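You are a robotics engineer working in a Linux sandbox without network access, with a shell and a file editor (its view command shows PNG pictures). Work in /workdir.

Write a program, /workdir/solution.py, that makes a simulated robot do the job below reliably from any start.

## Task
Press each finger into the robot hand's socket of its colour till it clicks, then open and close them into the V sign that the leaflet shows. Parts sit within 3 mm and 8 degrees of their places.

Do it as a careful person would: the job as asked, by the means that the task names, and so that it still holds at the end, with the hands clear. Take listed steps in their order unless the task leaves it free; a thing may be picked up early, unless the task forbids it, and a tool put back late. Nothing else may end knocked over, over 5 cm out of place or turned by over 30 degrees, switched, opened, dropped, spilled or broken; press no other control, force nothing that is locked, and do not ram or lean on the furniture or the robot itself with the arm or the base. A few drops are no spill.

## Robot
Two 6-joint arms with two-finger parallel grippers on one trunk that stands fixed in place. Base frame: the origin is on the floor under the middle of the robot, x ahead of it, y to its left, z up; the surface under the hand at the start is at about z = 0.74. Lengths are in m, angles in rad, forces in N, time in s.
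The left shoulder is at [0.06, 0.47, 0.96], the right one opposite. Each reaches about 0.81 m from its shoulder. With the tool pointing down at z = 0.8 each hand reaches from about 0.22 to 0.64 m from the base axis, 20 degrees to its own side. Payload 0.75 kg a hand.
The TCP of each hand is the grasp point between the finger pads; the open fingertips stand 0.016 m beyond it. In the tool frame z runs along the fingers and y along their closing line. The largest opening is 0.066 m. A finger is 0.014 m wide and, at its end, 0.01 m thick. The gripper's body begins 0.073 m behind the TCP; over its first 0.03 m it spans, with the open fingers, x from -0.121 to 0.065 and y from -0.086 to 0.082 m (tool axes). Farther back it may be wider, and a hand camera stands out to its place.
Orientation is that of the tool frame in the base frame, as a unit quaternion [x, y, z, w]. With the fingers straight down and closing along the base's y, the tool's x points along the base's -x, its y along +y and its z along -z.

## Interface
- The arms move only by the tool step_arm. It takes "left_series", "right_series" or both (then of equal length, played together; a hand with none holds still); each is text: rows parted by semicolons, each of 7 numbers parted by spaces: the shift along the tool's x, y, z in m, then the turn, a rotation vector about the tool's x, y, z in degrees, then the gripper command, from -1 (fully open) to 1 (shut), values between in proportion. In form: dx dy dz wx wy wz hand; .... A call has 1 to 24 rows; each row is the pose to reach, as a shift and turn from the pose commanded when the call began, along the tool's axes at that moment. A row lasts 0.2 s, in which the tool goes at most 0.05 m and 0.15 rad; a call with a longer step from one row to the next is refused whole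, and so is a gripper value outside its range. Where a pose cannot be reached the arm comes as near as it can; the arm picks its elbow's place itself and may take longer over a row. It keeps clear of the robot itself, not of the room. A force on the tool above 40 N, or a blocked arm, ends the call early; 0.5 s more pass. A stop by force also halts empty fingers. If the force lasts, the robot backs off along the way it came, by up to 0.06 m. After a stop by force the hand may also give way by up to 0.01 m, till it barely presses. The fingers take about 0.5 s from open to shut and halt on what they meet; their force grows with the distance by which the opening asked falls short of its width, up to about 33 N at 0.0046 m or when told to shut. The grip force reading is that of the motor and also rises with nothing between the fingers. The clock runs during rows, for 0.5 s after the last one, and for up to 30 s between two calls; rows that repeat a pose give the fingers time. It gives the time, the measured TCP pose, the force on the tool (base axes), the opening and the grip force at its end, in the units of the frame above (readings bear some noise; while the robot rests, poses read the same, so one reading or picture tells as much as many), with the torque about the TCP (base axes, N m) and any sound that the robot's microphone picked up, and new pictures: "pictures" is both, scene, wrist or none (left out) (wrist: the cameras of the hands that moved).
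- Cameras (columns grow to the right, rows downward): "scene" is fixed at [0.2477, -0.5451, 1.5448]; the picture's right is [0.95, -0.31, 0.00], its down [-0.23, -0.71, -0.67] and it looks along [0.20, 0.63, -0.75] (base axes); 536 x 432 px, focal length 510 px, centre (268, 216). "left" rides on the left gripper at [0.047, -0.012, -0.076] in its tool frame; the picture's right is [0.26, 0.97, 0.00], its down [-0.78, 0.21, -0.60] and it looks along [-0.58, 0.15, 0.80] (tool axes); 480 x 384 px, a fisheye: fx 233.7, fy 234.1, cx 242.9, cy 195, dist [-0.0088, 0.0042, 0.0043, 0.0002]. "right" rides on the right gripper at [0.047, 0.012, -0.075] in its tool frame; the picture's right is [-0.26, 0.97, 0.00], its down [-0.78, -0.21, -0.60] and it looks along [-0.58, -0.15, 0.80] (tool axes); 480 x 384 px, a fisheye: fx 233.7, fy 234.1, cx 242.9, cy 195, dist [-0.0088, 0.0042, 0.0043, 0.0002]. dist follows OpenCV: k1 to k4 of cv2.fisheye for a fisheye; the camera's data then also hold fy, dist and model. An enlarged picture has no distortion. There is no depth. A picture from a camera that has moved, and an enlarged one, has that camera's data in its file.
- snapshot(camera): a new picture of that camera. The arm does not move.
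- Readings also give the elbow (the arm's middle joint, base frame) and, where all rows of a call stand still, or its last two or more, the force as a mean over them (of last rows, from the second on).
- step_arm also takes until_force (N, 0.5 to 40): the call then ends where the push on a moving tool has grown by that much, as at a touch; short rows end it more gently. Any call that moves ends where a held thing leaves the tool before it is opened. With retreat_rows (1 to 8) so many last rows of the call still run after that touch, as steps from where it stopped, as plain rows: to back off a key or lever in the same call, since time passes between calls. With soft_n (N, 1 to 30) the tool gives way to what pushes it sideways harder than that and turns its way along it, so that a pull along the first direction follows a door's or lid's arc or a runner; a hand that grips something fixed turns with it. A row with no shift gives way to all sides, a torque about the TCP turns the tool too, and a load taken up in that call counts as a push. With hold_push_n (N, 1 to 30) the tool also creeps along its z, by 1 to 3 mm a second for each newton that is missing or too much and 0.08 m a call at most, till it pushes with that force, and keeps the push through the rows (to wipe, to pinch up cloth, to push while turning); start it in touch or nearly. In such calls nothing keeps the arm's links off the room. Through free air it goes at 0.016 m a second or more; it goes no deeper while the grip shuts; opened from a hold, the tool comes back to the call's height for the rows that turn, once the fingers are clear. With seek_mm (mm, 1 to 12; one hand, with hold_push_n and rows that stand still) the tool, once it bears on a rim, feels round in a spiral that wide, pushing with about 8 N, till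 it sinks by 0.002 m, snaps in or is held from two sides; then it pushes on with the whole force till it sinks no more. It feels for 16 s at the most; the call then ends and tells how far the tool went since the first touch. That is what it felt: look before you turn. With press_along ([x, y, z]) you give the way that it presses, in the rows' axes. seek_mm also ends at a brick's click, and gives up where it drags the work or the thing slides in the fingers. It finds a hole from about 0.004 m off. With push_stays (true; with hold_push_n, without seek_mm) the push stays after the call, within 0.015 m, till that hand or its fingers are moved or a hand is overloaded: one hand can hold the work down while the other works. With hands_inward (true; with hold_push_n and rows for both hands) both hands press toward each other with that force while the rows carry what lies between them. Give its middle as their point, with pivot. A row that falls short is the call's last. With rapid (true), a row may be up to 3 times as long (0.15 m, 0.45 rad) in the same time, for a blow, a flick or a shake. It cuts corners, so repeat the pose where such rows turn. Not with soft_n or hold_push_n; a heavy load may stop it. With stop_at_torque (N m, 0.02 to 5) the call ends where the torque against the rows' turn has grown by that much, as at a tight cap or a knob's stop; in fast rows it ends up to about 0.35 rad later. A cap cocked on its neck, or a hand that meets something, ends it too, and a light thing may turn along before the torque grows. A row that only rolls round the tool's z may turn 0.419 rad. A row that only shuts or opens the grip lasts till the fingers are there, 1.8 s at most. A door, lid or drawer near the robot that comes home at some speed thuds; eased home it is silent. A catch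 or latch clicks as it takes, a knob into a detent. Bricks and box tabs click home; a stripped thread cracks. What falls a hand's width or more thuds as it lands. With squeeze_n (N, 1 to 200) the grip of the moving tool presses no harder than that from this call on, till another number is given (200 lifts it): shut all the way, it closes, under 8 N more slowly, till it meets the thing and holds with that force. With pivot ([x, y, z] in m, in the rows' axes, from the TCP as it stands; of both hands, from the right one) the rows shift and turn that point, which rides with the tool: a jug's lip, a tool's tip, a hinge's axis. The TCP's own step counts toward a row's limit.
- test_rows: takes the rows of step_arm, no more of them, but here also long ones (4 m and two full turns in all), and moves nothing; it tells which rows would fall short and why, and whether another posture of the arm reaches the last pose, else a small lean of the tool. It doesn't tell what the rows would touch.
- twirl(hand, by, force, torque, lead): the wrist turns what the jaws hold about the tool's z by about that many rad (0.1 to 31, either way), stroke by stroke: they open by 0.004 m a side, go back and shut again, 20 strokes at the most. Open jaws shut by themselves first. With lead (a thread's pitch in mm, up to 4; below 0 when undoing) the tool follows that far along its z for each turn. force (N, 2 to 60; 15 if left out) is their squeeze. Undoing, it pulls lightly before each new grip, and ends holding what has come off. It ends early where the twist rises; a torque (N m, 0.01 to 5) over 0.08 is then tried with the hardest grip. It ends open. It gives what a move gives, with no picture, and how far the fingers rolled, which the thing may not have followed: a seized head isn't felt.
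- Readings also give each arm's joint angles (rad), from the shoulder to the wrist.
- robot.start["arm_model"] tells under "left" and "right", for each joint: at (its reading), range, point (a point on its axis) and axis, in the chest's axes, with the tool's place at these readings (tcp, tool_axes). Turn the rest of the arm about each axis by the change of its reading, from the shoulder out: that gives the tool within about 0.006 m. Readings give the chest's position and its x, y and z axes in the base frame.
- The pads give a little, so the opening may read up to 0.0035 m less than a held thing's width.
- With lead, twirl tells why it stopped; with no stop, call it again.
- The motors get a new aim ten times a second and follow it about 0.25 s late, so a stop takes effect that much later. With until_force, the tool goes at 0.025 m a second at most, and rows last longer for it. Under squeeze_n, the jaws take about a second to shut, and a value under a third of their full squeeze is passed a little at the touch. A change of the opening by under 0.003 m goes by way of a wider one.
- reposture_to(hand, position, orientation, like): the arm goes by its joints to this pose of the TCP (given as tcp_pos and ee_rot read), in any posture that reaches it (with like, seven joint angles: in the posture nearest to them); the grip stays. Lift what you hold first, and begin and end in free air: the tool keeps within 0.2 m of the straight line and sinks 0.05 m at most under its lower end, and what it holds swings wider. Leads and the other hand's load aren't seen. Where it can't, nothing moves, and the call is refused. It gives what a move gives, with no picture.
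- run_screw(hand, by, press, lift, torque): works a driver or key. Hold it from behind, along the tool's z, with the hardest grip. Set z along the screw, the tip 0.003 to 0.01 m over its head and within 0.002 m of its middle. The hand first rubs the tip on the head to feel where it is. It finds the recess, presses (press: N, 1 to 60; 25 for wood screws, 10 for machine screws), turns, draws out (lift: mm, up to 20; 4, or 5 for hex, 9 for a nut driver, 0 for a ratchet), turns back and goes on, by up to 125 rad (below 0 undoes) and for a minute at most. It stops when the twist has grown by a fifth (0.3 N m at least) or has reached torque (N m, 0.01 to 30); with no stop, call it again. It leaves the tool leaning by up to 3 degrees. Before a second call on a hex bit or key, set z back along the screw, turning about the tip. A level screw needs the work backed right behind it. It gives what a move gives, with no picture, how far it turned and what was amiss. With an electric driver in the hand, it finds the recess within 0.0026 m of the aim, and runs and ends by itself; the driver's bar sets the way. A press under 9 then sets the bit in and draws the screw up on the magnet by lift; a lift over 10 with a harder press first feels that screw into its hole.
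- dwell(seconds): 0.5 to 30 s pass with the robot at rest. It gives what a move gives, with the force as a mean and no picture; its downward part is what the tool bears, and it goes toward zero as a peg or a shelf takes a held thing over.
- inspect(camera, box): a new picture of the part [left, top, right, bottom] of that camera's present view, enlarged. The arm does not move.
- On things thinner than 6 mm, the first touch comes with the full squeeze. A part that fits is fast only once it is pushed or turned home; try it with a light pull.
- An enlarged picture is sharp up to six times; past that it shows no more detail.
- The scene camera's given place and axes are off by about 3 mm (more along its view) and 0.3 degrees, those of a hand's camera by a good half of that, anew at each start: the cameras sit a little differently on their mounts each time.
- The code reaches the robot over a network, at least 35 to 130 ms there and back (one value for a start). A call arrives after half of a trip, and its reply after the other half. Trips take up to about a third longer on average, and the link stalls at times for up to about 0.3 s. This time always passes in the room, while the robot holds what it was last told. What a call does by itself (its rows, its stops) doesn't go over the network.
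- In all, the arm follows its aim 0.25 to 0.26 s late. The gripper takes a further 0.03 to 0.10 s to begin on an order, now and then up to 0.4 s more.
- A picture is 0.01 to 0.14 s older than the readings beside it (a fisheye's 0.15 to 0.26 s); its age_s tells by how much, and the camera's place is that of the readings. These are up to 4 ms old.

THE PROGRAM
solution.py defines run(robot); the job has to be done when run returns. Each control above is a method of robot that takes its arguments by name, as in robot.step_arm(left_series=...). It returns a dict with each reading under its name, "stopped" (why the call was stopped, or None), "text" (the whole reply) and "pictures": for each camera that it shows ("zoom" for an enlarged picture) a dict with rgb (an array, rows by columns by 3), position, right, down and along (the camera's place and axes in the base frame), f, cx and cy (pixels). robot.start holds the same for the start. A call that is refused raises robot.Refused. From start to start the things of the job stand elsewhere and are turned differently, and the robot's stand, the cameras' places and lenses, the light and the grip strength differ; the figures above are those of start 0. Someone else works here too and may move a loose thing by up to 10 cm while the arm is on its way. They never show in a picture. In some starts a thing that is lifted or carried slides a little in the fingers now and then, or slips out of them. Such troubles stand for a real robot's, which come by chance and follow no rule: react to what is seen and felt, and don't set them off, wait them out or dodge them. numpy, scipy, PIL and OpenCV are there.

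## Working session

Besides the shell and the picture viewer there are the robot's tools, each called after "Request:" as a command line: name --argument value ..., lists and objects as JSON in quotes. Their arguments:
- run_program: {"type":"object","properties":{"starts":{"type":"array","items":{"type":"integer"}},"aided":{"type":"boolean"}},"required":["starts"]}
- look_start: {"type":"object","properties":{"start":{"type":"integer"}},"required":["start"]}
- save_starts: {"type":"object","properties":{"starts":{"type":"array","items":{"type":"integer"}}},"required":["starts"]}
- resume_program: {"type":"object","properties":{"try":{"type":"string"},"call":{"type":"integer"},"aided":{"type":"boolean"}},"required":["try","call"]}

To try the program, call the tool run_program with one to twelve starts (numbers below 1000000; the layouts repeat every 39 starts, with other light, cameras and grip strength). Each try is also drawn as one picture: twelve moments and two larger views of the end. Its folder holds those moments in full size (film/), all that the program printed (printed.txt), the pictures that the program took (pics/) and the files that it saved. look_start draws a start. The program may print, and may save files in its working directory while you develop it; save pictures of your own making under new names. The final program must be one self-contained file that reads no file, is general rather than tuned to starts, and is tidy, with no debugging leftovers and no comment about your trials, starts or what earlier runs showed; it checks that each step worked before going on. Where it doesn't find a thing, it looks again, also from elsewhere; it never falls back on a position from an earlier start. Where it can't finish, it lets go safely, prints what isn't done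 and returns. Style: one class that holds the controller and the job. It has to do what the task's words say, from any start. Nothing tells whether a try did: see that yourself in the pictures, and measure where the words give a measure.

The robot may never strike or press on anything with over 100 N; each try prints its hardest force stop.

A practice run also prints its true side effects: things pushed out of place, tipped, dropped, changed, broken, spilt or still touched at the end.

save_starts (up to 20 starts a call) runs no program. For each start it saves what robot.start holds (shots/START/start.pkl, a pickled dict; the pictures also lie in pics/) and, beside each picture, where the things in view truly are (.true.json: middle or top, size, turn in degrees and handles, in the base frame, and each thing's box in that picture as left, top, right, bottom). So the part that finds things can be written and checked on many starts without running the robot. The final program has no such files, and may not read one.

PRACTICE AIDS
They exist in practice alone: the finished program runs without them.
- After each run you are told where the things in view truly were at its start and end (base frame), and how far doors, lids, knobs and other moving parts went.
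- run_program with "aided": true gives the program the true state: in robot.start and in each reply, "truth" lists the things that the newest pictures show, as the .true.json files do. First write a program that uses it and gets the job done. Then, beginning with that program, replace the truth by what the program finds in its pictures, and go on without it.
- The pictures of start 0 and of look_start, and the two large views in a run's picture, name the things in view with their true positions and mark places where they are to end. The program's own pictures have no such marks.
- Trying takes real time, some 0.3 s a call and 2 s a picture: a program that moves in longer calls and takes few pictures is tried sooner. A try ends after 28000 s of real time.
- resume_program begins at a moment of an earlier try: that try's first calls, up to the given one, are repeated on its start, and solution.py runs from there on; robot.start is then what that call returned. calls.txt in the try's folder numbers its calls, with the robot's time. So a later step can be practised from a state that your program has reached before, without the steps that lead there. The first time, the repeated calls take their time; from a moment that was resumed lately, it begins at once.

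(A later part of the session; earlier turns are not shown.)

```bash
cd /workdir; cat src/r_look.py src/r_survey.py src/s_fetch.py src/t_pose.py src/u_run.py
```

```text
    # ------------------------------------------------------------ looking

    def close_up(self, side, focus, radius=0.09):
        """An enlarged picture from an arm's camera of what lies within a radius of a point."""
        lens = self.lenses[side]
        point = carry(inv(self.frame(side) @ self.mounts[side]), focus)
        half = np.clip(radius * lens["f"] / np.linalg.norm(point), 45, 1400 * radius)
        middle = np.clip(project(lens, point), half, np.array(lens["rgb"].shape[1::-1]) - half)
        box = [float(round(value)) for value in (*(middle - half), *(middle + half))]
        return {**self.robot.inspect(camera=side, box=box)["pictures"]["zoom"], "eye": side}

    def shown(self, frames, fingers):
        """(body, pose) pairs of the stands among these frames, and of these fingers."""
        pairs = [(STANDS[name].body, T) for name, T in frames.items() if name in STANDS]
        for name, f in fingers.items():
            pairs += zip(FINGERS[name].bodies, segments(name, frames[f.on] @ f.T, f.bends))
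        return pairs

    def arm_shapes(self, side, tool):
        """(body, pose) pairs of an arm whose tool is seen at this pose, jaws first."""
        shoulder, elbow = links(self.arms[side], self.joints(side))[:2]
        return jaws(tool, self.now[side + "_grip_width"]) + [(WRIST, tool), (LINK, shoulder), (LINK, elbow)]

    def match(self, pictures, focus, loose, search=False):
        """Fits the loose frames and fingers to the pictures, turning them about the focus.

        loose tells for each how far it may be off: in degrees, in mm and, for a finger, in degrees at its hinges.
        For a finger these may differ from axis to axis of what bears it.
        """
        def state(x):
            frames, fingers = dict(before), dict(inside)
            for name in sorted(loose, key=FINGERS.__contains__):
                turn, slide, bends = np.split(x[slots[name]:][:len(spreads[name])] * spreads[name], [3, 6])
                f = fingers.get(name)
                pivot = carry(inv(before[f.on]), focus) if f else focus
                nudge = pose(turn * DEG, pivot + slide * MM) @ shift(*-pivot)
                if f:
                    fingers[name] = SimpleNamespace(on=f.on, T=nudge @ f.T, bends=f.bends + bends)
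                else:
                    frames[name] = nudge @ before[name]
            return frames, fingers

        def build(eye, x):
            frames, fingers = state(x)
            camera = inv(frames[eye] @ self.mounts[eye])
            return [(thing, camera @ T) for thing, T in self.shown({name: frames[name] for name in wanted}, fingers)]

        def blockers(eye, x):
            frames = state(x)[0]
            things = [pair for side in SIDES for pair in self.arm_shapes(side, frames[side])[:2 if side == eye else None]]
            things += self.shown({side: frames[side] for side in SIDES}, held)
            return [(thing, inv(frames[eye] @ self.mounts[eye]) @ T) for thing, T in things]

        before = {name: self.frame(name) for name in self.frames}
        inside = {name: f for name, f in self.fingers.items() if name in loose or f.on in loose}
        held = {name: f for name, f in self.fingers.items() if name not in inside and f.on in SIDES}
        wanted = [name for name in before if name in loose or any(f.on == name for f in inside.values())]
        spreads = {name: np.concatenate([np.ones(3) * turn, np.ones(3) * slide, *(np.resize(b, len(inside[name].bends)) for b in bend)])
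                   for name, (turn, slide, *bend) in loose.items()}
        slots = dict(zip(spreads, np.cumsum([0, *map(len, spreads.values())])))
        views = [SimpleNamespace(picture=picture, size=sum(map(len, spreads.values())), build=functools.partial(build, picture["eye"]),
                                 blockers=functools.partial(blockers, picture["eye"])) for picture in pictures]
        result = fit(views, search)
        result.views, result.spread, (result.frames, result.fingers) = views, np.concatenate([*spreads.values()]), state(result.x)
        owners = np.array([name for name in wanted if name in STANDS] + [name for name in inside for _ in FINGERS[name].bodies])
        result.shares = {name: (result.found @ (owners[result.link] == name) + 40) / (result.weight @ (owners[result.link] == name) + 60)
                         for name in set(owners)}
        return result

    def adopt(self, result):
        for name, f in result.fingers.items():
            self.fingers[name] = SimpleNamespace(on=f.on, T=f.T, bends=np.clip(f.bends, 0, 95))
        self.frames.update({name: T @ inv(self.tool(name)) if name in SIDES else T for name, T in result.frames.items()})

    def look(self, eyes, focus, loose, search=False):
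        """Corrects the loose frames and fingers by pictures from these cameras; searches wider if they match poorly."""
        pictures = [self.close_up(eye, focus) for eye in eyes]
        result = self.match(pictures, focus, loose, search)
        if result.share < CLEAR:
            wider = self.match(pictures, focus, {name: [2.5 * np.array(s) for s in spread] for name, spread in loose.items()}, True)
            result = wider if wider.score > 1.08 * result.score else result
        if result.share < FOUND:
            raise Setback("the %s camera doesn't find the %s" % (eyes[0], " and ".join(loose)))
        self.adopt(result)
        return result

    def watch(self, side, points, preference):
        """Takes an empty arm to where it sees these points on the hand. Tells whether there is such a place."""
        other, focus = OTHER[side], points.mean(0)
        blockers = self.shown({name: self.frame(name) for name in self.frames}, self.fingers) + self.arm_shapes(other, self.frame(other))
        self.jaws_to(side, WIDE)
        T = self.vantage(side, points, blockers, preference)
        if T is None:
            return False
        self.travel(side, T)
        try:
            self.look([side], focus, {side: (3, 10), "hand": (0, 0)}, search=True)
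        except Setback:
            return False
        return True

    # ------------------------------------------------------------ finding the stands

    def middle(self, name):
        return carry(self.frames[name], -Z * STANDS[name].height / 2)

    def recognise(self, side, name, anew=False):
        """Takes a close look at a stand, which may be turned half round from what is believed. Tells whether it is there."""
        T, focus, results = self.frames[name], self.middle(name), []
        picture = self.close_up(side, focus, 0.135)
        for turn in (0, 180):
            self.frames[name] = T @ spin(Z, turn)
            results.append(self.match([picture], focus, {name: (4, 12)}, True))
        best = max(results, key=lambda result: result.score)
        if best.share > SURE:
            if anew or best is results[1]:
                self.believe(name, best.frames[name], 40, 10)
            self.adopt(best)
            self.learn(side, name, focus)
        self.level()
        return best.share > SURE

    def search(self, side, name):
        """Searches all that an arm's camera now sees for a stand. Tells whether it is there."""
        picture = {**self.robot.snapshot(camera=side)["pictures"][side], "eye": side}
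        camera, height = self.frame(side) @ self.mounts[side], STANDS[name].height
        things = self.shown({name: np.eye(4)}, {finger: f for finger, f in self.fingers.items() if f.on == name})
        spots = np.array(list(itertools.product(np.arange(0.25, 0.7, 0.1), np.arange(-0.4, 0.41, 0.1), [TABLE + height])))
        places = [shift(*spot) @ spin(Z, turn) for spot in spots[in_view(picture, camera, spots - Z * height / 2, [])]
                  for turn in range(0, 360, 15)]
        for self.frames[name] in sweep(picture, camera, things, places, 25):
            result = self.match([picture], self.middle(name), {name: (4, 10)}, True)
            self.frames[name] = result.frames[name]
            if result.share > 0.5 and result.score > 10 and self.recognise(side, name, anew=True):
                return True
        self.level()
        return False

    def locate(self, name):
        """Finds a stand: from where the nearer arm is, else from one lookout after another."""
        sides = SIDES if self.frames[name][1, 3] > 0 else SIDES[::-1]
        if self.search(sides[0], name):
            return
        for side in sides:
            mirror = np.diag([1, 1 if side == "left" else -1, 1, 1])
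            self.park(OTHER[side])
            for lookout in LOOKOUTS:
                self.travel(side, mirror @ lookout @ mirror)
                if self.search(side, name):
                    return
        raise Setback("the %s is nowhere to be seen" % name)

    def revisit(self, side, name):
        """Takes an arm to a good view of a stand. Tells whether it is still there."""
        self.park(OTHER[side])
        points = carry(self.frames[name], STANDS[name].body.point[::40])
        T = self.vantage(side, points, [], lambda rays: 3 * np.abs(rays[:, 2] + 0.75), 0.28, 45)
        if T is not None:
            self.travel(side, T)
        return T is not None and self.recognise(side, name)

    def survey(self):
        """Finds both stands and lets each arm see both, which also shows how far its joints read wrong."""
        for side in SIDES:
            self.jaws_to(side, WIDE)
        for name in STANDS:
            self.locate(name)
        self.fence_in()
        self.revisit("left", "holder")
        self.revisit("right", "hand")

    # ------------------------------------------------------------ from the holder into the hand

    def come_near(self, side, anchor, poses, focus):
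        """Brings the tool from afar to the last of these poses and corrects their anchor frame on the way.

        The poses and the focus, which the camera is to watch, are given in the anchor's frame.
        """
        obstacles = np.concatenate([self.obstacles(), self.arm_room(OTHER[side], 0)])
        base = self.frame(anchor)
        way = [inv(base) @ T for T in self.way_out(side, base @ poses[0], self.carried(side), obstacles)[::-1]] + poses
        self.travel(side, base @ way[0])
        self.look([side], carry(base, focus), {anchor: (3, 7)}, search=True)
        if anchor in STANDS:
            self.learn(side, anchor, carry(base, focus))
        for leg in way[:-len(poses)], poses:
            if leg:
                self.go(side, [self.frame(anchor) @ T for T in leg])
                self.look([side], carry(self.frame(anchor), focus), {anchor: (1, 2)})

    def home_in(self, side, target, focus, loose, tolerance):
        """Moves to target() and looks again, till the tool is within a tolerance of what the picture then asks for."""
        for _ in range(4):
            self.go(side, [target()], 6 * MM, tolerance)
            self.look([side], focus, loose)
            if apart(self.tool(side), target())[0] < 1.5 * tolerance:
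                return

    def take(self, name, side, grip):
        """Closes an arm's jaws on a finger."""
        anchor = self.fingers[name].on
        self.jaws_to(side, OPEN)
        T = self.fingers[name].T @ grip.T
        self.come_near(side, anchor, backed(T, 26), T[:3, 3])
        focus, loose = carry(self.frame(anchor), T[:3, 3]), {anchor: (1, 2), name: (2, 0.7, 3)}
        self.look([side], focus, loose)
        for back in (18, 0):
            self.home_in(side, lambda: backed(self.place_of(name) @ grip.T, back)[0], focus, loose, 1.0 * MM)
        self.jaws_to(side, SHUT)
        if not 14 * MM < self.now[side + "_grip_width"] < 20 * MM:
            raise Setback("the grip on the %s finger failed" % name)
        f = self.fingers[name]
        f.on, f.T = side, inv(self.tool(side)) @ self.place_of(name)

    def check_hold(self, name):
        side = self.fingers[name].on
        if self.now[side + "_grip_width"] < 12 * MM:
            raise Setback("the %s finger slipped out" % name)
        self.look([side], self.tool(side)[:3, 3], {name: SLIPPED}, search=True)

    def let_go(self, side):
        self.jaws_to(side, OPEN)
        self.go(side, backed(self.tool(side), 26))
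        self.withdraw(side)
        self.level()

    def pick(self, name, option):
        side = option.side
        self.park(OTHER[side])
        self.take(name, side, option.grip)
        self.go(side, [shift(z=26 * MM) @ self.tool(side)], 6 * MM)
        self.withdraw(side)
        self.level()
        self.check_hold(name)

    def pass_on(self, name, plan):
        giver, taker = plan.start.side, plan.next.side
        self.park(taker)
        self.travel(giver, plan.meeting.T @ plan.start.grip.T)
        self.check_hold(name)
        self.take(name, taker, plan.next.grip)
        self.let_go(giver)
        self.check_hold(name)

    def set_in(self, name):
        """Lowers a held finger into its socket and presses it home, with the other arm's camera watching from the side."""
        def above(height):
            return self.frames["hand"] @ socket @ shift(z=height * MM) @ inv(self.fingers[name].T)

        def look():
            self.look(eyes, focus, loose)
            *aside, height = carry(self.offset(name), -14 * MM * Z) / MM
            return np.hypot(*aside), height + 14

        side, socket = self.fingers[name].on, FINGERS[name].socket
        self.park(OTHER[side])
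        self.come_near(side, "hand", [inv(self.frames["hand"]) @ above(40)], socket[:3, 3])
        seat = self.frames["hand"] @ socket
        eyes, focus, loose = [side], carry(seat, 10 * MM * Z), {"hand": (1, 2), name: GRIPPED}
        look()
        self.go(side, [above(28)], 3 * MM)
        look()
        gap = carry(seat, np.array(list(itertools.product((-4, 4), (-4, 4), (0, 7, 14, 21)))) * MM)
        if self.watch(OTHER[side], gap, lambda rays: 2 * (1 - np.abs(rays @ seat[:3, 0]))):
            eyes, loose = [side, OTHER[side]], {**loose, OTHER[side]: (0.5, 1.5)}
        heights = []
        for _ in range(16):
            aside, height = look()
            heights.append(height)
            if height < 7 or self.heard:
                return self.press(name, look)
            if len(heights) > 2 and np.ptp(heights[-3:]) < 1.5 and height < 15:
                break
            if height > 19:
                height = max(height - 10, (height + 14) / 2)
            elif height > 13 and aside > 1.2:
                height = height - 1 if height > 16 else 21
            else:
                height = max(height - 6, 4)
            self.go(side, [above(height)], 3 * MM, 1.2 * MM if height > 15 else None)
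        raise Setback("the %s finger doesn't go into its socket" % name)

    def offset(self, name):
        """A finger's pose relative to its seat."""
        return inv(self.frames["hand"] @ FINGERS[name].socket) @ self.place_of(name)

    def press(self, name, look):
        """Presses a held finger down its socket till it clicks."""
        side, arm = self.fingers[name].on, self.arms[self.fingers[name].on]
        for _ in range(11):
            if self.heard or self.now[side + "_force"][2] > 24:
                break
            aim = links(arm, self.joints(side) + self.lead[side])[-1]
            self.send(side, [posture(arm, shift(*-down * MM * self.frames["hand"][:3, 2]) @ aim) for down in (1.5, 3, 3)])
        look()
        if not self.heard:
            raise Setback("the %s finger didn't click" % name)

    def release(self, name):
        """Leaves a held finger in its socket."""
        f = self.fingers[name]
        side, arm, at = f.on, self.arms[f.on], self.joints(f.on)
        self.send(side, [at + np.mean(dead_band(arm, at), 0)] * 2)
        f.on, f.T = "hand", inv(self.frames["hand"]) @ self.place_of(name)
        self.let_go(side)
        self.clicked.add(name) if any("snap" in sound for sound in self.heard) else None
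        if name in self.clicked:
            f.T = FINGERS[name].socket

    def fetch(self, name):
        """Takes a finger from wherever it is into its socket."""
        for _ in range(6):
            plan = self.route(name)
            if plan is None:
                break
            if self.fingers[name].on not in SIDES:
                self.pick(name, plan.start)
            elif plan.next:
                self.pass_on(name, plan)
            else:
                self.heard.clear()
                self.set_in(name)
                return self.release(name)
        raise Setback("no way to set the %s finger in" % name)

    # ------------------------------------------------------------ making the sign

    def stroke(self, name, plan):
        """Makes a stroke on a seated finger, in short steps with a look after each."""
        def look():
            self.look([side], self.tool(side)[:3, 3], loose)
            return self.fingers[name].bends

        def clear_of(angles):
            return [self.frames["hand"] @ T[i] for T in stand_off(family, angles)]

        side, family, i, loose = plan.side, plan.family, plan.index, {"hand": (1, 2), name: SEATED}
        self.park(OTHER[side])
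        self.jaws_to(side, plan.opening)
        bends = self.fingers[name].bends
        self.come_near(side, "hand", [stand_off(family, bends)[1][i]], family.at(bends)[i][:3, 3])
        self.go(side, [between(*clear_of(look()), 0.5)])
        look()
        self.home_in(side, lambda: clear_of(self.fingers[name].bends)[0], self.tool(side)[:3, 3], loose, 1.0 * MM)
        aim = bends = self.fingers[name].bends
        if not family.away:
            self.jaws_to(side, SHUT, squeeze=20 if family.firm[i] else 4)
        left = abs(family.levers @ (family.goal - bends))
        change, lost = (family.goal - bends) / left, 0.0
        while left > 0.8 * MM and lost < 8 * MM and np.abs(family.goal - bends)[family.levers > 0].max() > 2:
            step, hand = min(0.6 * left + 0.5 * MM, 9 * MM), self.frames["hand"]
            if family.firm[i]:
                aim, hand = bends, self.tool(side) @ inv(family.at(bends)[i])
            self.go(side, [hand @ family.at(aim + share * step * change)[i] for share in (1 / 3, 2 / 3, 1)], 4 * MM)
            aim, self.fingers[name].bends = aim + step * change, np.clip(bends + step * change, 0, 95)
            bends, before = look(), left
            left = family.levers @ (family.goal - bends) * np.sign(family.levers @ change)
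            lost += step - (before - left)
            log('      reach %.1f done %.1f of %.1f'%(step*1000,lost*1000,left*1000))
        self.jaws_to(side, plan.opening)
        ends = clear_of(bends)
        self.go(side, [shift(*(self.tool(side) - self.frames["hand"] @ family.at(bends)[i])[:3, 3]) @ T for T in ends], 6 * MM)
        look()
        self.withdraw(side)
        self.level()

    def pose_finger(self, name):
        for _ in range(10):
            if np.abs(self.fingers[name].bends - SIGN[name]).max() < SLACK:
                return
            plan = self.stroke_plan(name)
            if plan is None:
                raise Setback("no way to reach the %s finger" % name)
            self.stroke(name, plan)
        raise Setback("the %s finger doesn't take its place in the sign" % name)

    # ------------------------------------------------------------ the whole job

    def regroup(self):
        """After a setback: frees both arms and finds out afresh where things are."""
        for side in SIDES:
            held = [name for name, f in self.fingers.items() if f.on == side]
            if held and self.now[side + "_grip_width"] < 12 * MM:
                raise Setback("the %s finger is lost" % held[0])
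            if held and np.linalg.norm(self.offset(held[0])[:3, 3]) < 22 * MM:
                self.go(side, [shift(z=26 * MM) @ self.tool(side)], 6 * MM)
            if not held and self.opening[side] == SHUT:
                self.jaws_to(side, OPEN)
            self.withdraw(side)
        self.level()
        for name in STANDS:
            sides = SIDES if self.frames[name][1, 3] > 0 else SIDES[::-1]
            if not self.revisit(sides[0], name):
                self.locate(name)
        self.fence_in()

    def work(self):
        for name in sorted(self.order, key=lambda name: self.fingers[name].on not in SIDES):
            if name not in self.clicked:
                self.fetch(name)
        for name in SIGN:
            self.pose_finger(name)

    def run(self):
        self.survey()
        self.arrange()
        for _ in range(5):
            try:
                self.work()
                break
            except Setback as trouble:
                print("Setback:", trouble)
                log('SETBACK', trouble)
                self.regroup()
        for side in SIDES:
            self.park(side)
```

```bash
cd /workdir; cat dev/aid.py dev/off.py dev/layouts.py tr.sh ts.sh tmp/ed.py; cat tmp/t9.py tmp/t10.py; free -m; nproc
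```

```text
"dev wrapper: tracing, overlays, truth"
import glob as _g, sys, os, pickle, time, traceback, linecache
sys.path.insert(0,'/workdir/dev'); sys.path.insert(0,'/workdir')
_src=''.join(open(f).read() for f in sorted(_g.glob('/workdir/src/*.py')))
linecache.cache['SOL']=(len(_src),None,_src.splitlines(True),'SOL')
exec(compile(_src,'SOL','exec'))
np.set_printoptions(precision=4, suppress=True, linewidth=250)
def pr(T): return '(%s mm, %s deg)'%(np.round(T[:3,3]*1000,1),np.round(np.degrees(turn_of(T)),1))
def overlay(pic,scene,blockers=(),scale=1.25):
    e=visible_edges(pic,scene,blockers,most=3000); im=cv2.resize(pic['rgb'],None,fx=scale,fy=scale,interpolation=cv2.INTER_CUBIC)
    for p,n,c,r in zip(e.pixel,e.normal,e.channel,e.rise):
        q=(p+0.5)*scale-0.5; t=np.array([n[1],-n[0]])*1.2
        col=(0,255,255) if c!=WHITE else ((255,0,255) if r==0 else (0,255,0))
        cv2.line(im,tuple(np.round((q-t)*16).astype(int)),tuple(np.round((q+t)*16).astype(int)),col,1,cv2.LINE_AA,4)
    return im
def tilt(T): return int(round(np.degrees(np.arccos(np.clip(-T[2,2],-1,1)))))
def stilt(g):
    z=g.T[:3,2]; return int(round(np.degrees(np.arctan2(z[1] if abs(g.T[0,1])>0.7 else -z[0],-z[2]))))
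def gs(o): return o.side[0].upper()+'held' if not hasattr(o.grip,'kind') else '%s%s%d%s%d'%(o.side[0].upper(),o.grip.kind[0],o.grip.part,'x' if o.grip.sideways else 'y',stilt(o.grip))
def ps(p):
    if p is None: return 'NONE'
    out=gs(p.start); n=p.next
    while n is not None: out+='>'+gs(n); n=getattr(n,'next',None)
    return '%.1f %s'%(p.total,out)
def ss(j,o):
    if not o: return 'NONE'
    T=inv(j.frames['hand'])@o.poses[5]; z=-T[:3,2]
    return '%.1f %s t%d@%d%s %s%d %s'%(o.total,o.side[0].upper(),tilt(T),np.degrees(np.arctan2(z[1],z[0])),{SHUT:'s',OPEN:'',WIDE:'w'}[o.opening],'push' if o.family.away else 'pinch'+'yx'[int(abs(T[0,1])>0.7)],o.family.part,','.join('%d'%x for x in o.family.goal))
WORD=dict(blue='little finger',red='index finger',green='ring finger',yellow='long finger',orange='thumb')
LOG=open('trace.txt','w') if os.getcwd()!='/workdir' else sys.stdout
def log(*a): print(*a,file=LOG,flush=True)
class Spy:
    "counts calls, keeps truth"
    def __init__(s,robot):
        s.r=robot; s.start=robot.start; s.Refused=getattr(robot,'Refused',Exception); s.n=0; s.truth={}; s.note(robot.start)
    def note(s,r):
        for t in r.get('truth',[]) or []: s.truth[t['name']]=t
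    def __getattr__(s,name):
        def f(**k):
            r=getattr(s.r,name)(**k); s.n+=1; s.note(r)
            extra=[l[:230] for l in r['text'].split('\n') if not l.startswith(('left_','right_','clock','chest','truth','right joints','left joints','stops so')) and 'f, cx and cy' not in l and l.strip()]
            if name=='step_arm':
                h='left' if 'left_series' in k else 'right'
                log('  #%d t=%.0f %s rows %d p'%(s.n,r['clock'],h[0].upper(),k[h+'_series'].count(';')+1),np.array(r[h+'_tcp_pos']),'F',r[h+'_force'],'w %.1f'%(r[h+'_grip_width']*1000),'ff',r[h+'_finger_force'],*extra)
            elif extra: log('  #%d'%s.n,name,*extra)
            return r
        return f
def traced(cls,names):
    for n in names:
        def wrap(n=n,f=getattr(cls,n)):
            def g(s,*a,**k):
                log('>',n,*[x for x in a if isinstance(x,(str,int,float))],'[call %d]'%s.robot.n); s.dump(); return f(s,*a,**k)
            return g
        if hasattr(cls,n): setattr(cls,n,wrap())
class Dev(Job):
    nov=0
    def dump(s):
        if os.getcwd()=='/workdir': return
        d={k:v for k,v in s.__dict__.items() if k!='robot'}; d['now']={k:v for k,v in s.now.items() if k not in('pictures','truth')}
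        d['lenses']={k:{**{a:b for a,b in p.items() if a!='gradients'},'rgb':np.zeros(p['rgb'].shape[:2]+(0,))} for k,p in s.lenses.items()}
        f='st%04d.pkl'%s.robot.n
        if not os.path.exists(f): pickle.dump((d,s.robot.truth),open(f,'wb'))
    def match(s,pictures,focus,loose,search=False):
        s.nov+=1
        pickle.dump(dict(pictures=[{k:v for k,v in p.items() if k!='gradients'} for p in pictures],focus=focus,loose=loose,search=search,frames=s.frames,fingers=s.fingers,now={k:v for k,v in s.now.items() if k not in('pictures','truth')},truth=s.robot.truth,opening=s.opening,belief=s.belief,mounts=s.mounts,arms=s.arms),open('lk%03d.pkl'%s.nov,'wb'))
        t=time.time(); r=Job.match(s,pictures,focus,loose,search)
        cv2.imwrite('ov%03d.jpg'%s.nov,show(r)[...,::-1],[cv2.IMWRITE_JPEG_QUALITY,88])
        log('  ov%03d'%s.nov,''.join(p['eye'][0].upper() for p in pictures),'+'.join(loose),'S'*search,'share %.2f n %d'%(r.share,r.found.sum()),*['%s %.2f'%(n[:3],r.shares[n]) for n in loose if n in FINGERS],'x',' '.join('%.1f'%v for v in (r.x*r.spread)[r.spread>0]),'| err',' '.join('%.1f'%v for v in (r.error*r.spread)[r.spread>0]),'%.1fs'%(time.time()-t))
        return r
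    def look(s,eyes,focus,loose,search=False):
        r=Job.look(s,eyes,focus,loose,search); side=eyes[0]
        for n in loose:
            if n in STANDS and 'printed robot hand' in s.robot.truth:
                t=s.robot.truth['printed robot hand' if n=='hand' else 'finger holder']; T=shift(*t['centre'][:2],TABLE+STANDS[n].height)@spin(Z,t['yaw'])@shift(y=-0.008*(n=='holder'))
                E=inv(s.tool(side))@T@inv(s.frames[n])@s.tool(side)
                if search and side not in loose: log('       toolerr',side,pr(E),'q',s.joints(side).round(2))
            if n in FINGERS:
                t=[s.robot.truth.get(WORD[n]+x,{}).get('now') for x in(' link',' tip')]
                log('      ',n,s.fingers[n].on,'bends',s.fingers[n].bends.round(1),'true',t,*(['seat',pr(s.offset(n)),'peg',(carry(s.offset(n),-14*MM*Z)/MM).round(1),'T',s.true_off(n)] if 'hand' in loose and s.fingers[n].on in SIDES else []))
        return r
    def true_off(s,n):
        H,t=s.robot.truth['printed robot hand'],s.robot.truth.get(WORD[n]+(' link' if n!='orange' else ' tip'))
        return t and ((carry(inv(shift(*H['centre'][:2],0.896)@spin(Z,H['yaw'])@FINGERS[n].socket),t['pivot'])-18*MM*Z)/MM).round(0)
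    def learn(s,side,name,focus):
        Job.learn(s,side,name,focus); log('       learnt',side,(s.belief[BELIEF[side]]/DEG).round(1),name,(s.belief[BELIEF[name]]/[MM,MM,DEG]).round(1),'true',[(t['centre'][:2],t['yaw']) for t in [s.robot.truth.get('printed robot hand' if name=='hand' else 'finger holder')] if t])
    def follow(s,side,path,**k):
        q0=s.joints(side); Job.follow(s,side,path,**k); pickle.dump((side,q0,np.array(path),s.joints(side),s.robot.n),open('follows.pkl','ab'))
    def send(s,side,aims,**k):
        q0,l0=s.joints(side),s.lead[side].copy()
        try: Job.send(s,side,aims,**k)
        finally: pickle.dump((side,q0,l0,np.array(aims),s.joints(side),s.now[side+'_force'],s.robot.n,k),open('sends.pkl','ab'))
    def route(s,name):
        t=time.time(); p=Job.route(s,name); log('plan',name,ps(p),'%.0fs'%(time.time()-t)); return p
    def stroke_plan(s,name):
        t=time.time(); p=Job.stroke_plan(s,name); log('plan',name,s.fingers[name].bends.round(0),ss(s,p),'%.0fs'%(time.time()-t)); return p
    def from_truth(s):
        for side in SIDES:
            s.send(side,[s.joints(side)])
        th=s.robot.truth
        if 'printed robot hand' not in th or 'printed thumb' not in th: s.robot.snapshot(camera='scene')
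        H=th['printed robot hand']; T=th['printed thumb']
        s.believe('hand',shift(*H['centre'][:2],0.896)@spin(Z,H['yaw']),4,1.5); s.believe('holder',shift(*T['centre'][:2],0.776)@spin(Z,T['yaw']),4,1.5)
        log('mounts',[pr(inv(s.reading(h))@s.reading(h)@s.mounts[h]) for h in SIDES])
        for n,f in FINGERS.items():
            c=n in('blue','yellow')
            s.fingers[n]=SimpleNamespace(on='holder',T=f.slot@spin(X,3*c),bends=np.full(len(f.lengths),85.*c))
        s.fence_in()
traced(Dev,['travel','withdraw','park','come_near','home_in','take','check_hold','let_go','pick','pass_on','set_in','press','release','stroke','pose_finger','watch','recognise','search','locate','revisit','regroup'])

def replay(run,n):
    import glob
    d=pickle.load(open(sorted(glob.glob('/workdir/runs/%s*/lk%03d.pkl'%(run,n)))[0],'rb'))
    j=Job.__new__(Job); j.frames,j.fingers,j.now,j.opening=d['frames'],d['fingers'],d['now'],d['opening']; j.belief,j.mounts,j.arms=d['belief'],d['mounts'],d['arms']
    return j,SimpleNamespace(**d)
def show(r):
    ims=[overlay(v.picture,v.build(r.x),v.blockers(r.x)) for v in r.views]; h=max(i.shape[0] for i in ims)
    return np.hstack([np.pad(i,((0,h-len(i)),(0,0),(0,0))) for i in ims])
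def restore(run,n,robot=None):
    import glob
    d,truth=pickle.load(open(sorted(glob.glob('/workdir/runs/%s*/st%04d.pkl'%(run,n)))[0],'rb'))
    j=Dev.__new__(Dev); j.__dict__.update(d); j.robot=Spy(robot) if robot else SimpleNamespace(); j.robot.n=n; j.robot.truth={**truth,**getattr(j.robot,'truth',{})}; j.nov=0
    return j
"offline world from truth"
import sys; sys.path.insert(0,'/workdir/dev')
from aid import *
from layouts import layout
from mont import mont
def truth_frames(th):
    H=th['printed robot hand']; T=th['printed thumb']
    return shift(*H['centre'][:2],0.896)@spin(Z,H['yaw']), shift(*T['centre'][:2],0.776)@spin(Z,T['yaw'])
def world(s,cls=Job):
    j=cls(SimpleNamespace(start=pickle.load(open(f'/workdir/shots/{s}/start.pkl','rb')),n=0))
    for n,T in zip(STANDS,truth_frames(layout(s))): j.believe(n,T,4,1.5)
    for n,f in FINGERS.items():
        c=n in('blue','yellow')
        j.fingers[n]=SimpleNamespace(on='holder',T=f.slot@spin(X,3*c),bends=np.full(len(f.lengths),85.*c))
    j.fence_in(); return j
import json,glob,numpy as np
def layout(s):
    th={}
    for f in glob.glob(f'/workdir/shots/{s}/pics/*.true.json'):
        for t in json.load(open(f))['things']: th[t['name']]=t
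    return th
if __name__=='__main__':
  for s in range(39):
    th=layout(s); H=th.get('printed robot hand')
    if H is None: print(s,'no hand'); continue
    out=[]
    for y in (0.47,-0.47):
        v=np.array([0.06,y])-H['centre'][:2]; az=(np.degrees(np.arctan2(v[1],v[0]))-H['yaw']+180)%360-180
        out.append('%.3f az %4d'%(np.linalg.norm(v),az))
    T=th.get('printed thumb')
    print('%2d'%s,H['centre'][:2],'yaw %4d'%H['yaw'],'| L',out[0],'| R',out[1],'| rack',T and (T['centre'][:2],T['yaw']))
#!/bin/bash
# tr.sh RUN [from-regex]: compact trace
d=$(ls -d /workdir/runs/$1* | head -1)
grep -v '^  #.*rows.*ff [0-9.-]*$' $d/trace.txt | grep -v '^> \(travel\|park\|withdraw\|home_in\|come_near\)' | sed 's/ | err.*$//' | grep -v '^ *~*^*~*$\|aid.py\|log(' | cut -c1-${W:-200}
#!/bin/bash
# stroke summary
./tr.sh $1 | grep '^plan\|bends\|reach\|Setback\|heard\|stopped\|learnt' | sed 's/ seat.*//; s/^ *//' | awk '/^reach/{printf "  %s/%s/%s\n",$2,$4,$6; next} /bends/{sub(/^.*bends /,""); printf "%s%s", (last?"\n":""), $0; last=0; b=1; printf " ; "; next} {print "\n" $0}' | grep -v '^$' | sed 's/true //g; s/  */ /g' | cut -c1-${W:-260}
def sub(p,a,b):
    p='/workdir/src/'+p; s=open(p).read(); assert s.count(a)==1,(p,a,s.count(a)); open(p,'w').write(s.replace(a,b))
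import sys; sys.path.insert(0,'/workdir/dev')
from off import *
for s in eval(sys.argv[1]):
    j=world(s); out=[]; t=time.time()
    for n in FINGERS: j.fingers[n].on='hand'; j.fingers[n].T=FINGERS[n].socket
    for n in SIGN:
        f=j.fingers[n]
        for _ in range(9):
            if np.abs(f.bends-SIGN[n]).max()<SLACK: break
            F=strokes(n,f.bends); p=j.stroke_plan(n,F); out.append(ss(j,p).replace('pinch','n').replace('push','u')); f.bends=p.family.goal if p else F[0].goal
    print('%2d'%s,'|'.join(out),'%.0fs'%(time.time()-t),flush=True)
import sys; sys.path.insert(0,'/workdir/dev')
from off import *
for s in eval(sys.argv[1]):
    j=world(s); out=[]
    for n in ['blue','yellow','green','red','orange']:
        t=time.time(); ch=grips(n,j.fingers[n].bends); t1=time.time()
        st=[o for side in SIDES for o in j.picks(n,side,ch)]; t2=time.time()
        p=j.fetch_plan(n,st,ch); out.append('%s %d/%d %s %.1f+%.1f+%.1fs'%(n,len(st),len(ch),ps(p),t1-t,t2-t1,time.time()-t2))
        j.fingers[n].on='hand'; j.fingers[n].T=FINGERS[n].socket
    print(s,' | '.join(out))
               total        used        free      shared  buff/cache   available
Mem:            3987         370        3007          13         851        3617
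Swap:              0           0           0
2
```

```bash
cd /workdir; ls runs/026_start64 | grep -v '^ov\|^lk\|^st0' ; grep -n -i "robot's body" runs/026_start64/trace.txt | cut -c1-400 | head -8; grep -n "SETBACK" runs/026_start*/trace.txt | cut -c1-160 | head -40; grep -ril "side effect\|out of place" runs/*/*.txt | head
```

```text
calls.txt
film
film.png
follows.pkl
pics
printed.txt
sends.pkl
solution.py
trace.txt
818:  #452 t=1048 L rows 3 p [0.3286 0.1096 0.852 ] F [-1.2, 4.2, 3.5] w 17.5 ff 33.0 left hand out of reach, approached as far as the arm can: row 3 (row 3: the arm would meet the robot's body; short by 0.003 m and 0.0 rad)
903:  #496 t=1196 L rows 3 p [0.3284 0.1093 0.8522] F [-2.8, 4.0, 3.1] w 17.5 ff 32.8 left hand out of reach, approached as far as the arm can: row 2 (row 2: the arm would meet the robot's body; short by 0.003 m and 0.0 rad)
993:  #545 t=1343 L rows 4 p [0.3279 0.1094 0.8559] F [-3.5, 4.2, 3.1] w 17.5 ff 33.5 left hand out of reach, approached as far as the arm can: row 1 (row 1: the arm would meet the robot's body; short by 0.004 m and 0.0 rad)
1078:  #590 t=1492 L rows 4 p [0.3286 0.1083 0.8602] F [-7.3, 7.8, 11.4] w 17.5 ff 32.9 left hand out of reach, approached as far as the arm can: row 3 (row 3: the arm would meet the robot's body; short by 0.005 m and 0.0 rad)
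runs/026_start42/trace.txt:1336:SETBACK no way to reach the orange finger
runs/026_start42/trace.txt:1371:SETBACK no way to reach the orange finger
runs/026_start42/trace.txt:1405:SETBACK no way to reach the orange finger
runs/026_start42/trace.txt:1439:SETBACK no way to reach the orange finger
runs/026_start42/trace.txt:1473:SETBACK no way to reach the orange finger
runs/026_start48/trace.txt:1133:SETBACK no way to reach the green finger
runs/026_start48/trace.txt:1162:SETBACK no way to reach the green finger
runs/026_start48/trace.txt:1195:SETBACK no way to reach the green finger
runs/026_start48/trace.txt:1228:SETBACK no way to reach the green finger
runs/026_start48/trace.txt:1261:SETBACK no way to reach the green finger
runs/026_start53/trace.txt:714:SETBACK the orange finger doesn't go into its socket
runs/026_start59/trace.txt:1299:SETBACK no way to reach the green finger
runs/026_start59/trace.txt:1329:SETBACK no way to reach the green finger
runs/026_start59/trace.txt:1362:SETBACK no way to reach the green finger
runs/026_start59/trace.txt:1395:SETBACK no way to reach the green finger
runs/026_start59/trace.txt:1428:SETBACK no way to reach the green finger
runs/026_start64/trace.txt:117:SETBACK the left camera doesn't find the hand
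runs/026_start64/trace.txt:819:SETBACK the left arm fell short
runs/026_start64/trace.txt:904:SETBACK the left arm fell short
runs/026_start64/trace.txt:994:SETBACK the left arm fell short
runs/026_start64/trace.txt:1079:SETBACK the left arm fell short
runs/026_start72/trace.txt:1185:SETBACK no way to reach the green finger
runs/026_start72/trace.txt:1216:SETBACK no way to reach the green finger
runs/026_start72/trace.txt:1251:SETBACK no way to reach the green finger
runs/026_start72/trace.txt:1286:SETBACK no way to reach the green finger
runs/026_start72/trace.txt:1321:SETBACK no way to reach the green finger
runs/026_start74/trace.txt:384:SETBACK no free way for the left arm
```

```bash
cd /workdir; python3 dev/layouts.py; du -sh runs; df -h /workdir | tail -1
```

```text
 0 [0.438, 0.141] yaw   -3 | L 0.501 az  141 | R 0.718 az -118 | rack ([0.475, -0.169], -56.0)
 1 [0.484, 0.108] yaw  -66 | L 0.558 az -154 | R 0.717 az  -60 | rack ([0.537, -0.15], -84.0)
 2 [0.438, 0.132] yaw  101 | L 0.507 az   37 | R 0.711 az  136 | rack ([0.503, -0.203], -51.0)
 3 [0.354, 0.136] yaw  -18 | L 0.445 az  149 | R 0.674 az  -97 | rack ([0.456, -0.167], -125.0)
 4 [0.308, -0.009] yaw   90 | L 0.539 az   27 | R 0.523 az  151 | rack ([0.476, -0.199], -104.0)
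 5 [0.413, 0.133] yaw   56 | L 0.488 az   80 | R 0.699 az -176 | rack ([0.435, -0.176], -98.0)
 6 [0.344, 0.102] yaw  111 | L 0.465 az   16 | R 0.639 az  132 | rack ([0.356, -0.215], -96.0)
 7 [0.39, 0.074] yaw -147 | L 0.515 az  -83 | R 0.636 az   25 | rack ([0.368, -0.192], -86.0)
 8 [0.37, 0.096] yaw  -31 | L 0.486 az  160 | R 0.645 az  -87 | rack ([0.314, -0.193], -82.0)
 9 [0.469, 0.207] yaw  -54 | L 0.486 az -158 | R 0.791 az  -67 | rack ([0.442, -0.091], -57.0)
10 [0.366, 0.049] yaw   97 | L 0.520 az   29 | R 0.602 az  142 | rack ([0.318, -0.2], -81.0)
11 [0.305, 0.201] yaw   83 | L 0.364 az   49 | R 0.714 az  166 | rack ([0.425, -0.077], -86.0)
12 [0.463, 0.143] yaw -166 | L 0.519 az  -53 | R 0.734 az   42 | rack ([0.378, -0.068], -117.0)
13 [0.495, 0.115] yaw   18 | L 0.561 az  122 | R 0.729 az -144 | rack ([0.395, -0.112], -94.0)
14 [0.456, 0.012] yaw  -35 | L 0.605 az  165 | R 0.624 az  -94 | rack ([0.403, -0.256], -119.0)
15 [0.562, 0.018] yaw   80 | L 0.676 az   58 | R 0.700 az  144 | rack ([0.332, -0.184], -90.0)
16 [0.473, 0.181] yaw  103 | L 0.504 az   42 | R 0.771 az  134 | rack ([0.351, -0.081], -87.0)
17 [0.516, 0.181] yaw    8 | L 0.540 az  139 | R 0.795 az -133 | rack ([0.543, -0.165], -67.0)
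18 [0.354, -0.066] yaw   90 | L 0.611 az   28 | R 0.500 az  143 | rack ([0.474, -0.164], -99.0)
19 [0.482, 0.134] yaw  129 | L 0.539 az   12 | R 0.737 az  106 | rack ([0.393, -0.104], -92.0)
20 [0.4, 0.079] yaw  -19 | L 0.518 az  150 | R 0.646 az -102 | rack ([0.343, -0.179], -66.0)
21 [0.436, 0.13] yaw  -96 | L 0.507 az -126 | R 0.708 az  -26 | rack ([0.467, -0.104], -77.0)
22 [0.338, 0.065] yaw  -27 | L 0.491 az  151 | R 0.603 az  -90 | rack ([0.394, -0.189], -119.0)
23 [0.437, 0.122] yaw -172 | L 0.513 az  -50 | R 0.702 az   49 | rack ([0.344, -0.125], -84.0)
24 [0.359, 0.1] yaw   84 | L 0.476 az   44 | R 0.644 az  158 | rack ([0.385, -0.114], -114.0)
25 [0.347, 0.121] yaw  169 | L 0.452 az  -39 | R 0.657 az   75 | rack ([0.423, -0.154], -98.0)
26 [0.363, 0.129] yaw   10 | L 0.456 az  121 | R 0.671 az -126 | rack ([0.441, -0.166], -97.0)
27 [0.391, 0.064] yaw -145 | L 0.524 az  -85 | R 0.628 az   23 | rack ([0.504, -0.204], -89.0)
28 [0.367, 0.071] yaw  -32 | L 0.503 az  159 | R 0.622 az  -87 | rack ([0.51, -0.261], -61.0)
29 [0.434, 0.047] yaw  -17 | L 0.565 az  148 | R 0.638 az -108 | rack ([0.384, -0.212], -104.0)
30 [0.418, 0.193] yaw   26 | L 0.453 az  116 | R 0.753 az -144 | rack ([0.432, -0.165], -63.0)
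31 [0.446, 0.124] yaw  154 | L 0.518 az  -15 | R 0.708 az   82 | rack ([0.487, -0.135], -103.0)
32 [0.424, 0.028] yaw   37 | L 0.573 az   92 | R 0.617 az -163 | rack ([0.329, -0.266], -87.0)
33 [0.439, 0.223] yaw  151 | L 0.452 az   -4 | R 0.790 az   90 | rack ([0.451, -0.094], -112.0)
34 [0.426, 0.18] yaw -109 | L 0.467 az -109 | R 0.746 az  -10 | rack ([0.4, -0.17], -114.0)
35 [0.399, 0.103] yaw -115 | L 0.500 az -112 | R 0.666 az   -5 | rack ([0.446, -0.149], -78.0)
36 [0.373, 0.103] yaw  174 | L 0.482 az  -43 | R 0.653 az   67 | rack ([0.535, -0.151], -72.0)
37 [0.511, 0.199] yaw -108 | L 0.526 az -103 | R 0.807 az  -15 | rack ([0.426, -0.087], -114.0)
38 [0.568, -0.089] yaw   89 | L 0.755 az   43 | R 0.635 az  127 | rack ([0.347, -0.15], -80.0)
6.7G	runs
/dev/vda        252G  8.2G   73G  11% /
```

```bash
cd /workdir; sed -n '800,822p' runs/026_start64/trace.txt | cut -c1-220; sed -n '368,390p' runs/026_start74/trace.txt | cut -c1-220; ls runs/026_start64/st0* | tr '\n' ' ' | sed 's#runs/026_start64/##g' | cut -c1-1500; echo; ls runs/026_start74/st0* | tr '\n' ' ' | sed 's#runs/026_start74/##g' | cut -c1-1200
```

```text
  ov199 LR hand+orange+right  share 0.67 n 3193 ora 0.84 x -0.2 -0.1 0.0 -0.5 0.1 -0.2 -0.1 0.3 0.1 -0.2 0.2 0.7 -1.6 -0.3 0.0 0.1 -1.3 -0.8 -0.6 | err 0.1 0.1 0.1 0.2 0.1 0.1 0.5 0.6 0.2 0.1 0.1 0.2 0.9 0.2 0.1 0.2 0.2 
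  ov200 LR hand+orange+right S share 0.67 n 3251 ora 0.83 x -0.3 -0.0 0.1 -0.5 0.1 -0.2 -0.5 0.3 0.1 -0.2 0.2 0.6 -1.7 -0.3 0.1 0.2 -1.4 -0.9 -0.6 | err 0.1 0.1 0.1 0.2 0.1 0.1 0.7 0.6 0.2 0.1 0.1 0.3 1.0 0.2 0.2 0.2 0.2
       orange left bends [0.2] true [None, 0.7] seat ([-1.2 -0.2 21. ] mm, [-0.7 -0.3 -0.2] deg) peg [-1.1 -0.4  7. ] T [-2.  0. 21.]
  #441 t=1027 L rows 3 p [0.3277 0.1094 0.8665] F [-0.4, 4.9, 4.0] w 17.5 ff 33.2
  ov201 LR hand+orange+right  share 0.68 n 3296 ora 0.79 x 0.0 -0.0 -0.1 0.5 -0.5 0.0 -0.1 0.2 0.1 -0.1 0.1 0.1 -0.4 -0.1 -0.0 -0.1 0.5 -0.3 -0.1 | err 0.1 0.1 0.2 0.2 0.1 0.1 0.5 0.5 0.2 0.1 0.1 0.2 0.9 0.2 0.1 0.2 0.2 
  ov202 LR hand+orange+right S share 0.68 n 3318 ora 0.79 x 0.0 -0.1 -0.1 0.5 -0.5 0.0 -0.2 0.1 0.1 -0.2 0.1 0.2 -0.3 -0.1 -0.1 -0.3 0.6 -0.3 -0.0 | err 0.1 0.1 0.2 0.2 0.1 0.1 0.7 0.6 0.2 0.1 0.1 0.2 1.0 0.2 0.1 0.3 0.2
       orange left bends [0.] true [None, 0.7] seat ([ 0.3 -0.3 17.5] mm, [ 0.1 -0.2  0.1] deg) peg [ 0.3 -0.3  3.5] T [-0.  1. 17.]
  #444 t=1033 L rows 4 p [0.3276 0.1095 0.8602] F [-0.4, 4.6, 3.5] w 17.5 ff 32.8
  ov203 LR hand+orange+right  share 0.66 n 3069 ora 0.76 x 0.1 -0.0 -0.1 -0.0 0.5 -0.1 0.0 -0.0 -0.0 0.0 -0.0 0.1 0.0 0.1 0.0 0.1 -0.2 0.1 0.0 | err 0.1 0.1 0.2 0.2 0.1 0.1 0.5 0.6 0.2 0.1 0.1 0.3 0.9 0.2 0.1 0.2 0.2 0.3
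  ov204 LR hand+orange+right S share 0.68 n 3129 ora 0.78 x 0.1 0.1 -0.0 0.1 0.5 -0.1 0.4 -1.2 0.1 -0.2 -0.0 0.2 1.8 0.3 0.1 -0.1 0.1 0.1 0.2 | err 0.1 0.1 0.2 0.2 0.1 0.1 0.8 0.7 0.2 0.2 0.1 0.3 1.1 0.2 0.1 0.3 0.2 0.3 
       orange left bends [0.] true [None, 0.7] seat ([ 0.1  0.1 11.3] mm, [-0.2  0.2  0.2] deg) peg [ 0.1  0.1 -2.7] T [-0.  1. 11.]
  #447 t=1039 L rows 3 p [0.3283 0.1095 0.855 ] F [-1.2, 3.8, 3.3] w 17.5 ff 32.6
  ov205 LR hand+orange+right  share 0.66 n 2978 ora 0.77 x 0.0 -0.0 0.1 0.3 0.1 0.4 0.2 -0.2 0.1 0.0 -0.1 -0.2 0.5 -0.1 0.0 0.1 0.2 0.1 0.2 | err 0.1 0.1 0.2 0.2 0.1 0.1 0.5 0.6 0.2 0.2 0.1 0.3 0.9 0.2 0.1 0.2 0.2 0.3 0.
  ov206 LR hand+orange+right S share 0.67 n 3033 ora 0.79 x 0.0 0.1 0.2 0.3 0.1 0.4 0.8 -1.3 0.2 -0.1 -0.1 -0.1 2.0 0.0 0.1 0.1 0.3 0.1 0.4 | err 0.1 0.1 0.2 0.2 0.1 0.1 0.8 0.7 0.2 0.2 0.1 0.3 1.0 0.2 0.1 0.3 0.2 0.3 0.
       orange left bends [0.5] true [None, 0.7] seat ([-0.1  0.3  5.6] mm, [-0.1  0.2 -0. ] deg) peg [-0.1  0.3 -8.4] T [-1.  1.  5.]
> press orange [call 449]
  #450 t=1045 L rows 3 p [0.3283 0.1096 0.8527] F [-0.7, 3.6, 2.7] w 17.5 ff 33.6
  #451 t=1046 L rows 3 p [0.3285 0.1097 0.852 ] F [-0.9, 3.4, 2.9] w 17.5 ff 33.4
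  #452 t=1048 L rows 3 p [0.3286 0.1096 0.852 ] F [-1.2, 4.2, 3.5] w 17.5 ff 33.0 left hand out of reach, approached as far as the arm can: row 3 (row 3: the arm would meet the robot's body; short by 0.003 m and 0.0 rad)
SETBACK the left arm fell short
> regroup [call 452]
  #453 t=1050 L rows 6 p [0.3288 0.1068 0.8777] F [0.4, -5.0, 0.8] w 17.5 ff 33.1
> withdraw left [call 453]
  #206 t=443 L rows 2 p [0.3515 0.0671 1.0537] F [-5.5, 5.7, 1.8] w 16.9 ff 33.2
> let_go right [call 206]
  #207 t=444 R rows 2 p [ 0.3237 -0.0352  1.0064] F [2.4, 1.8, -1.7] w 29.0 ff 0.1
  #208 t=445 R rows 4 p [ 0.3321 -0.057   1.0184] F [5.3, 5.2, -1.3] w 29.0 ff 0.1
> withdraw right [call 208]
  #209 t=446 R rows 3 p [ 0.3395 -0.073   1.0259] F [6.1, 5.4, -1.9] w 29.0 ff 0.0
> check_hold green [call 209]
  ov081 L green S share 0.74 n 512 gre 0.75 x 0.9 0.7 0.1 -0.7 0.9 0.6 0.1 -0.1 | err 0.5 0.2 0.7 0.2 0.1 0.4 0.9 0.9 3.6s
       green left bends [0.5 0.5] true [0.0, 0.0]
plan green 4.6 Lheld>Rs1y43 9s
> pass_on green [call 210]
> park right [call 210]
> travel right [call 210]
  #211 t=455 R rows 21 p [ 0.3484 -0.2695  1.0591] F [6.1, 1.8, 1.1] w 29.0 ff 0.1
  #212 t=460 R rows 18 p [ 0.3072 -0.4535  1.0992] F [5.6, 1.6, 2.8] w 29.0 ff 0.0
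> travel left [call 212]
SETBACK no free way for the left arm
> regroup [call 212]
> withdraw left [call 212]
> withdraw right [call 212]
> revisit left hand [call 212]
> park right [call 212]
> travel left [call 212]
st0002.pkl st0003.pkl st0004.pkl st0005.pkl st0006.pkl st0008.pkl st0011.pkl st0012.pkl st0015.pkl st0017.pkl st0018.pkl st0020.pkl st0021.pkl st0030.pkl st0033.pkl st0045.pkl st0046.pkl st0047.pkl st0051.pkl st0052.pkl st0053.pkl st0054.pkl st0056.pkl st0057.pkl st0058.pkl st0060.pkl st0062.pkl st0063.pkl st0065.pkl st0075.pkl st0076.pkl st0095.pkl st0101.pkl st0102.pkl st0104.pkl st0105.pkl st0107.pkl st0108.pkl st0116.pkl st0118.pkl st0122.pkl st0123.pkl st0124.pkl st0126.pkl st0127.pkl st0128.pkl st0137.pkl st0139.pkl st0142.pkl st0144.pkl st0145.pkl st0146.pkl st0148.pkl st0160.pkl st0161.pkl st0179.pkl st0187.pkl st0188.pkl st0190.pkl st0191.pkl st0194.pkl st0195.pkl st0203.pkl st0211.pkl st0223.pkl st0224.pkl st0225.pkl st0227.pkl st0228.pkl st0229.pkl st0238.pkl st0241.pkl st0245.pkl st0247.pkl st0248.pkl st0249.pkl st0251.pkl st0260.pkl st0261.pkl st0278.pkl st0283.pkl st0284.pkl st0286.pkl st0287.pkl st0290.pkl st0291.pkl st0299.pkl st0301.pkl st0305.pkl st0306.pkl st0307.pkl st0309.pkl st0310.pkl st0311.pkl st0320.pkl st0322.pkl st0325.pkl st0327.pkl st0328.pkl st0329.pkl st0331.pkl st0340.pkl st0341.pkl st0364.pkl st0368.pkl st0369.pkl st0371.pkl st0372.pkl st0375.pkl st0376.pkl st0384.pkl st0386.pkl st0393.pkl st0394.pkl st0395.pkl st0397.pkl st0398.pkl st0399.pkl st0408.pkl st0410.pkl st0413.pkl st0415.pkl st0416.pkl st0417.pkl st0419.pkl st0430.pkl st0431.pkl st0449.pkl st0452.pkl st0453.pkl st0454.pkl st0456.pkl st0459.pkl st0460.pkl st0462.pkl st0464.pkl st04

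st0002.pkl st0003.pkl st0004.pkl st0005.pkl st0006.pkl st0008.pkl st0010.pkl st0011.pkl st0014.pkl st0016.pkl st0017.pkl st0019.pkl st0020.pkl st0029.pkl st0035.pkl st0040.pkl st0041.pkl st0042.pkl st0050.pkl st0051.pkl st0069.pkl st0074.pkl st0075.pkl st0077.pkl st0078.pkl st0080.pkl st0081.pkl st0089.pkl st0091.pkl st0095.pkl st0096.pkl st0097.pkl st0099.pkl st0100.pkl st0101.pkl st0109.pkl st0113.pkl st0119.pkl st0121.pkl st0122.pkl st0123.pkl st0126.pkl st0135.pkl st0136.pkl st0155.pkl st0159.pkl st0160.pkl st0162.pkl st0163.pkl st0165.pkl st0166.pkl st0173.pkl st0181.pkl st0187.pkl st0188.pkl st0189.pkl st0191.pkl st0192.pkl st0193.pkl st0201.pkl st0203.pkl st0206.pkl st0208.pkl st0209.pkl st0210.pkl st0212.pkl st0214.pkl st0215.pkl st0217.pkl st0219.pkl st0220.pkl st0222.pkl st0225.pkl st0226.pkl st0227.pkl st0235.pkl st0240.pkl st0245.pkl st0247.pkl st0248.pkl st0249.pkl st0252.pkl st0262.pkl st0263.pkl st0288.pkl st0290.pkl st0291.pkl st0293.pkl st0294.pkl st0297.pkl st0298.pkl st0306.pkl st0308.pkl st0312.pkl st0313.pkl st0314.pkl st0324.pkl st0325.pkl 
```

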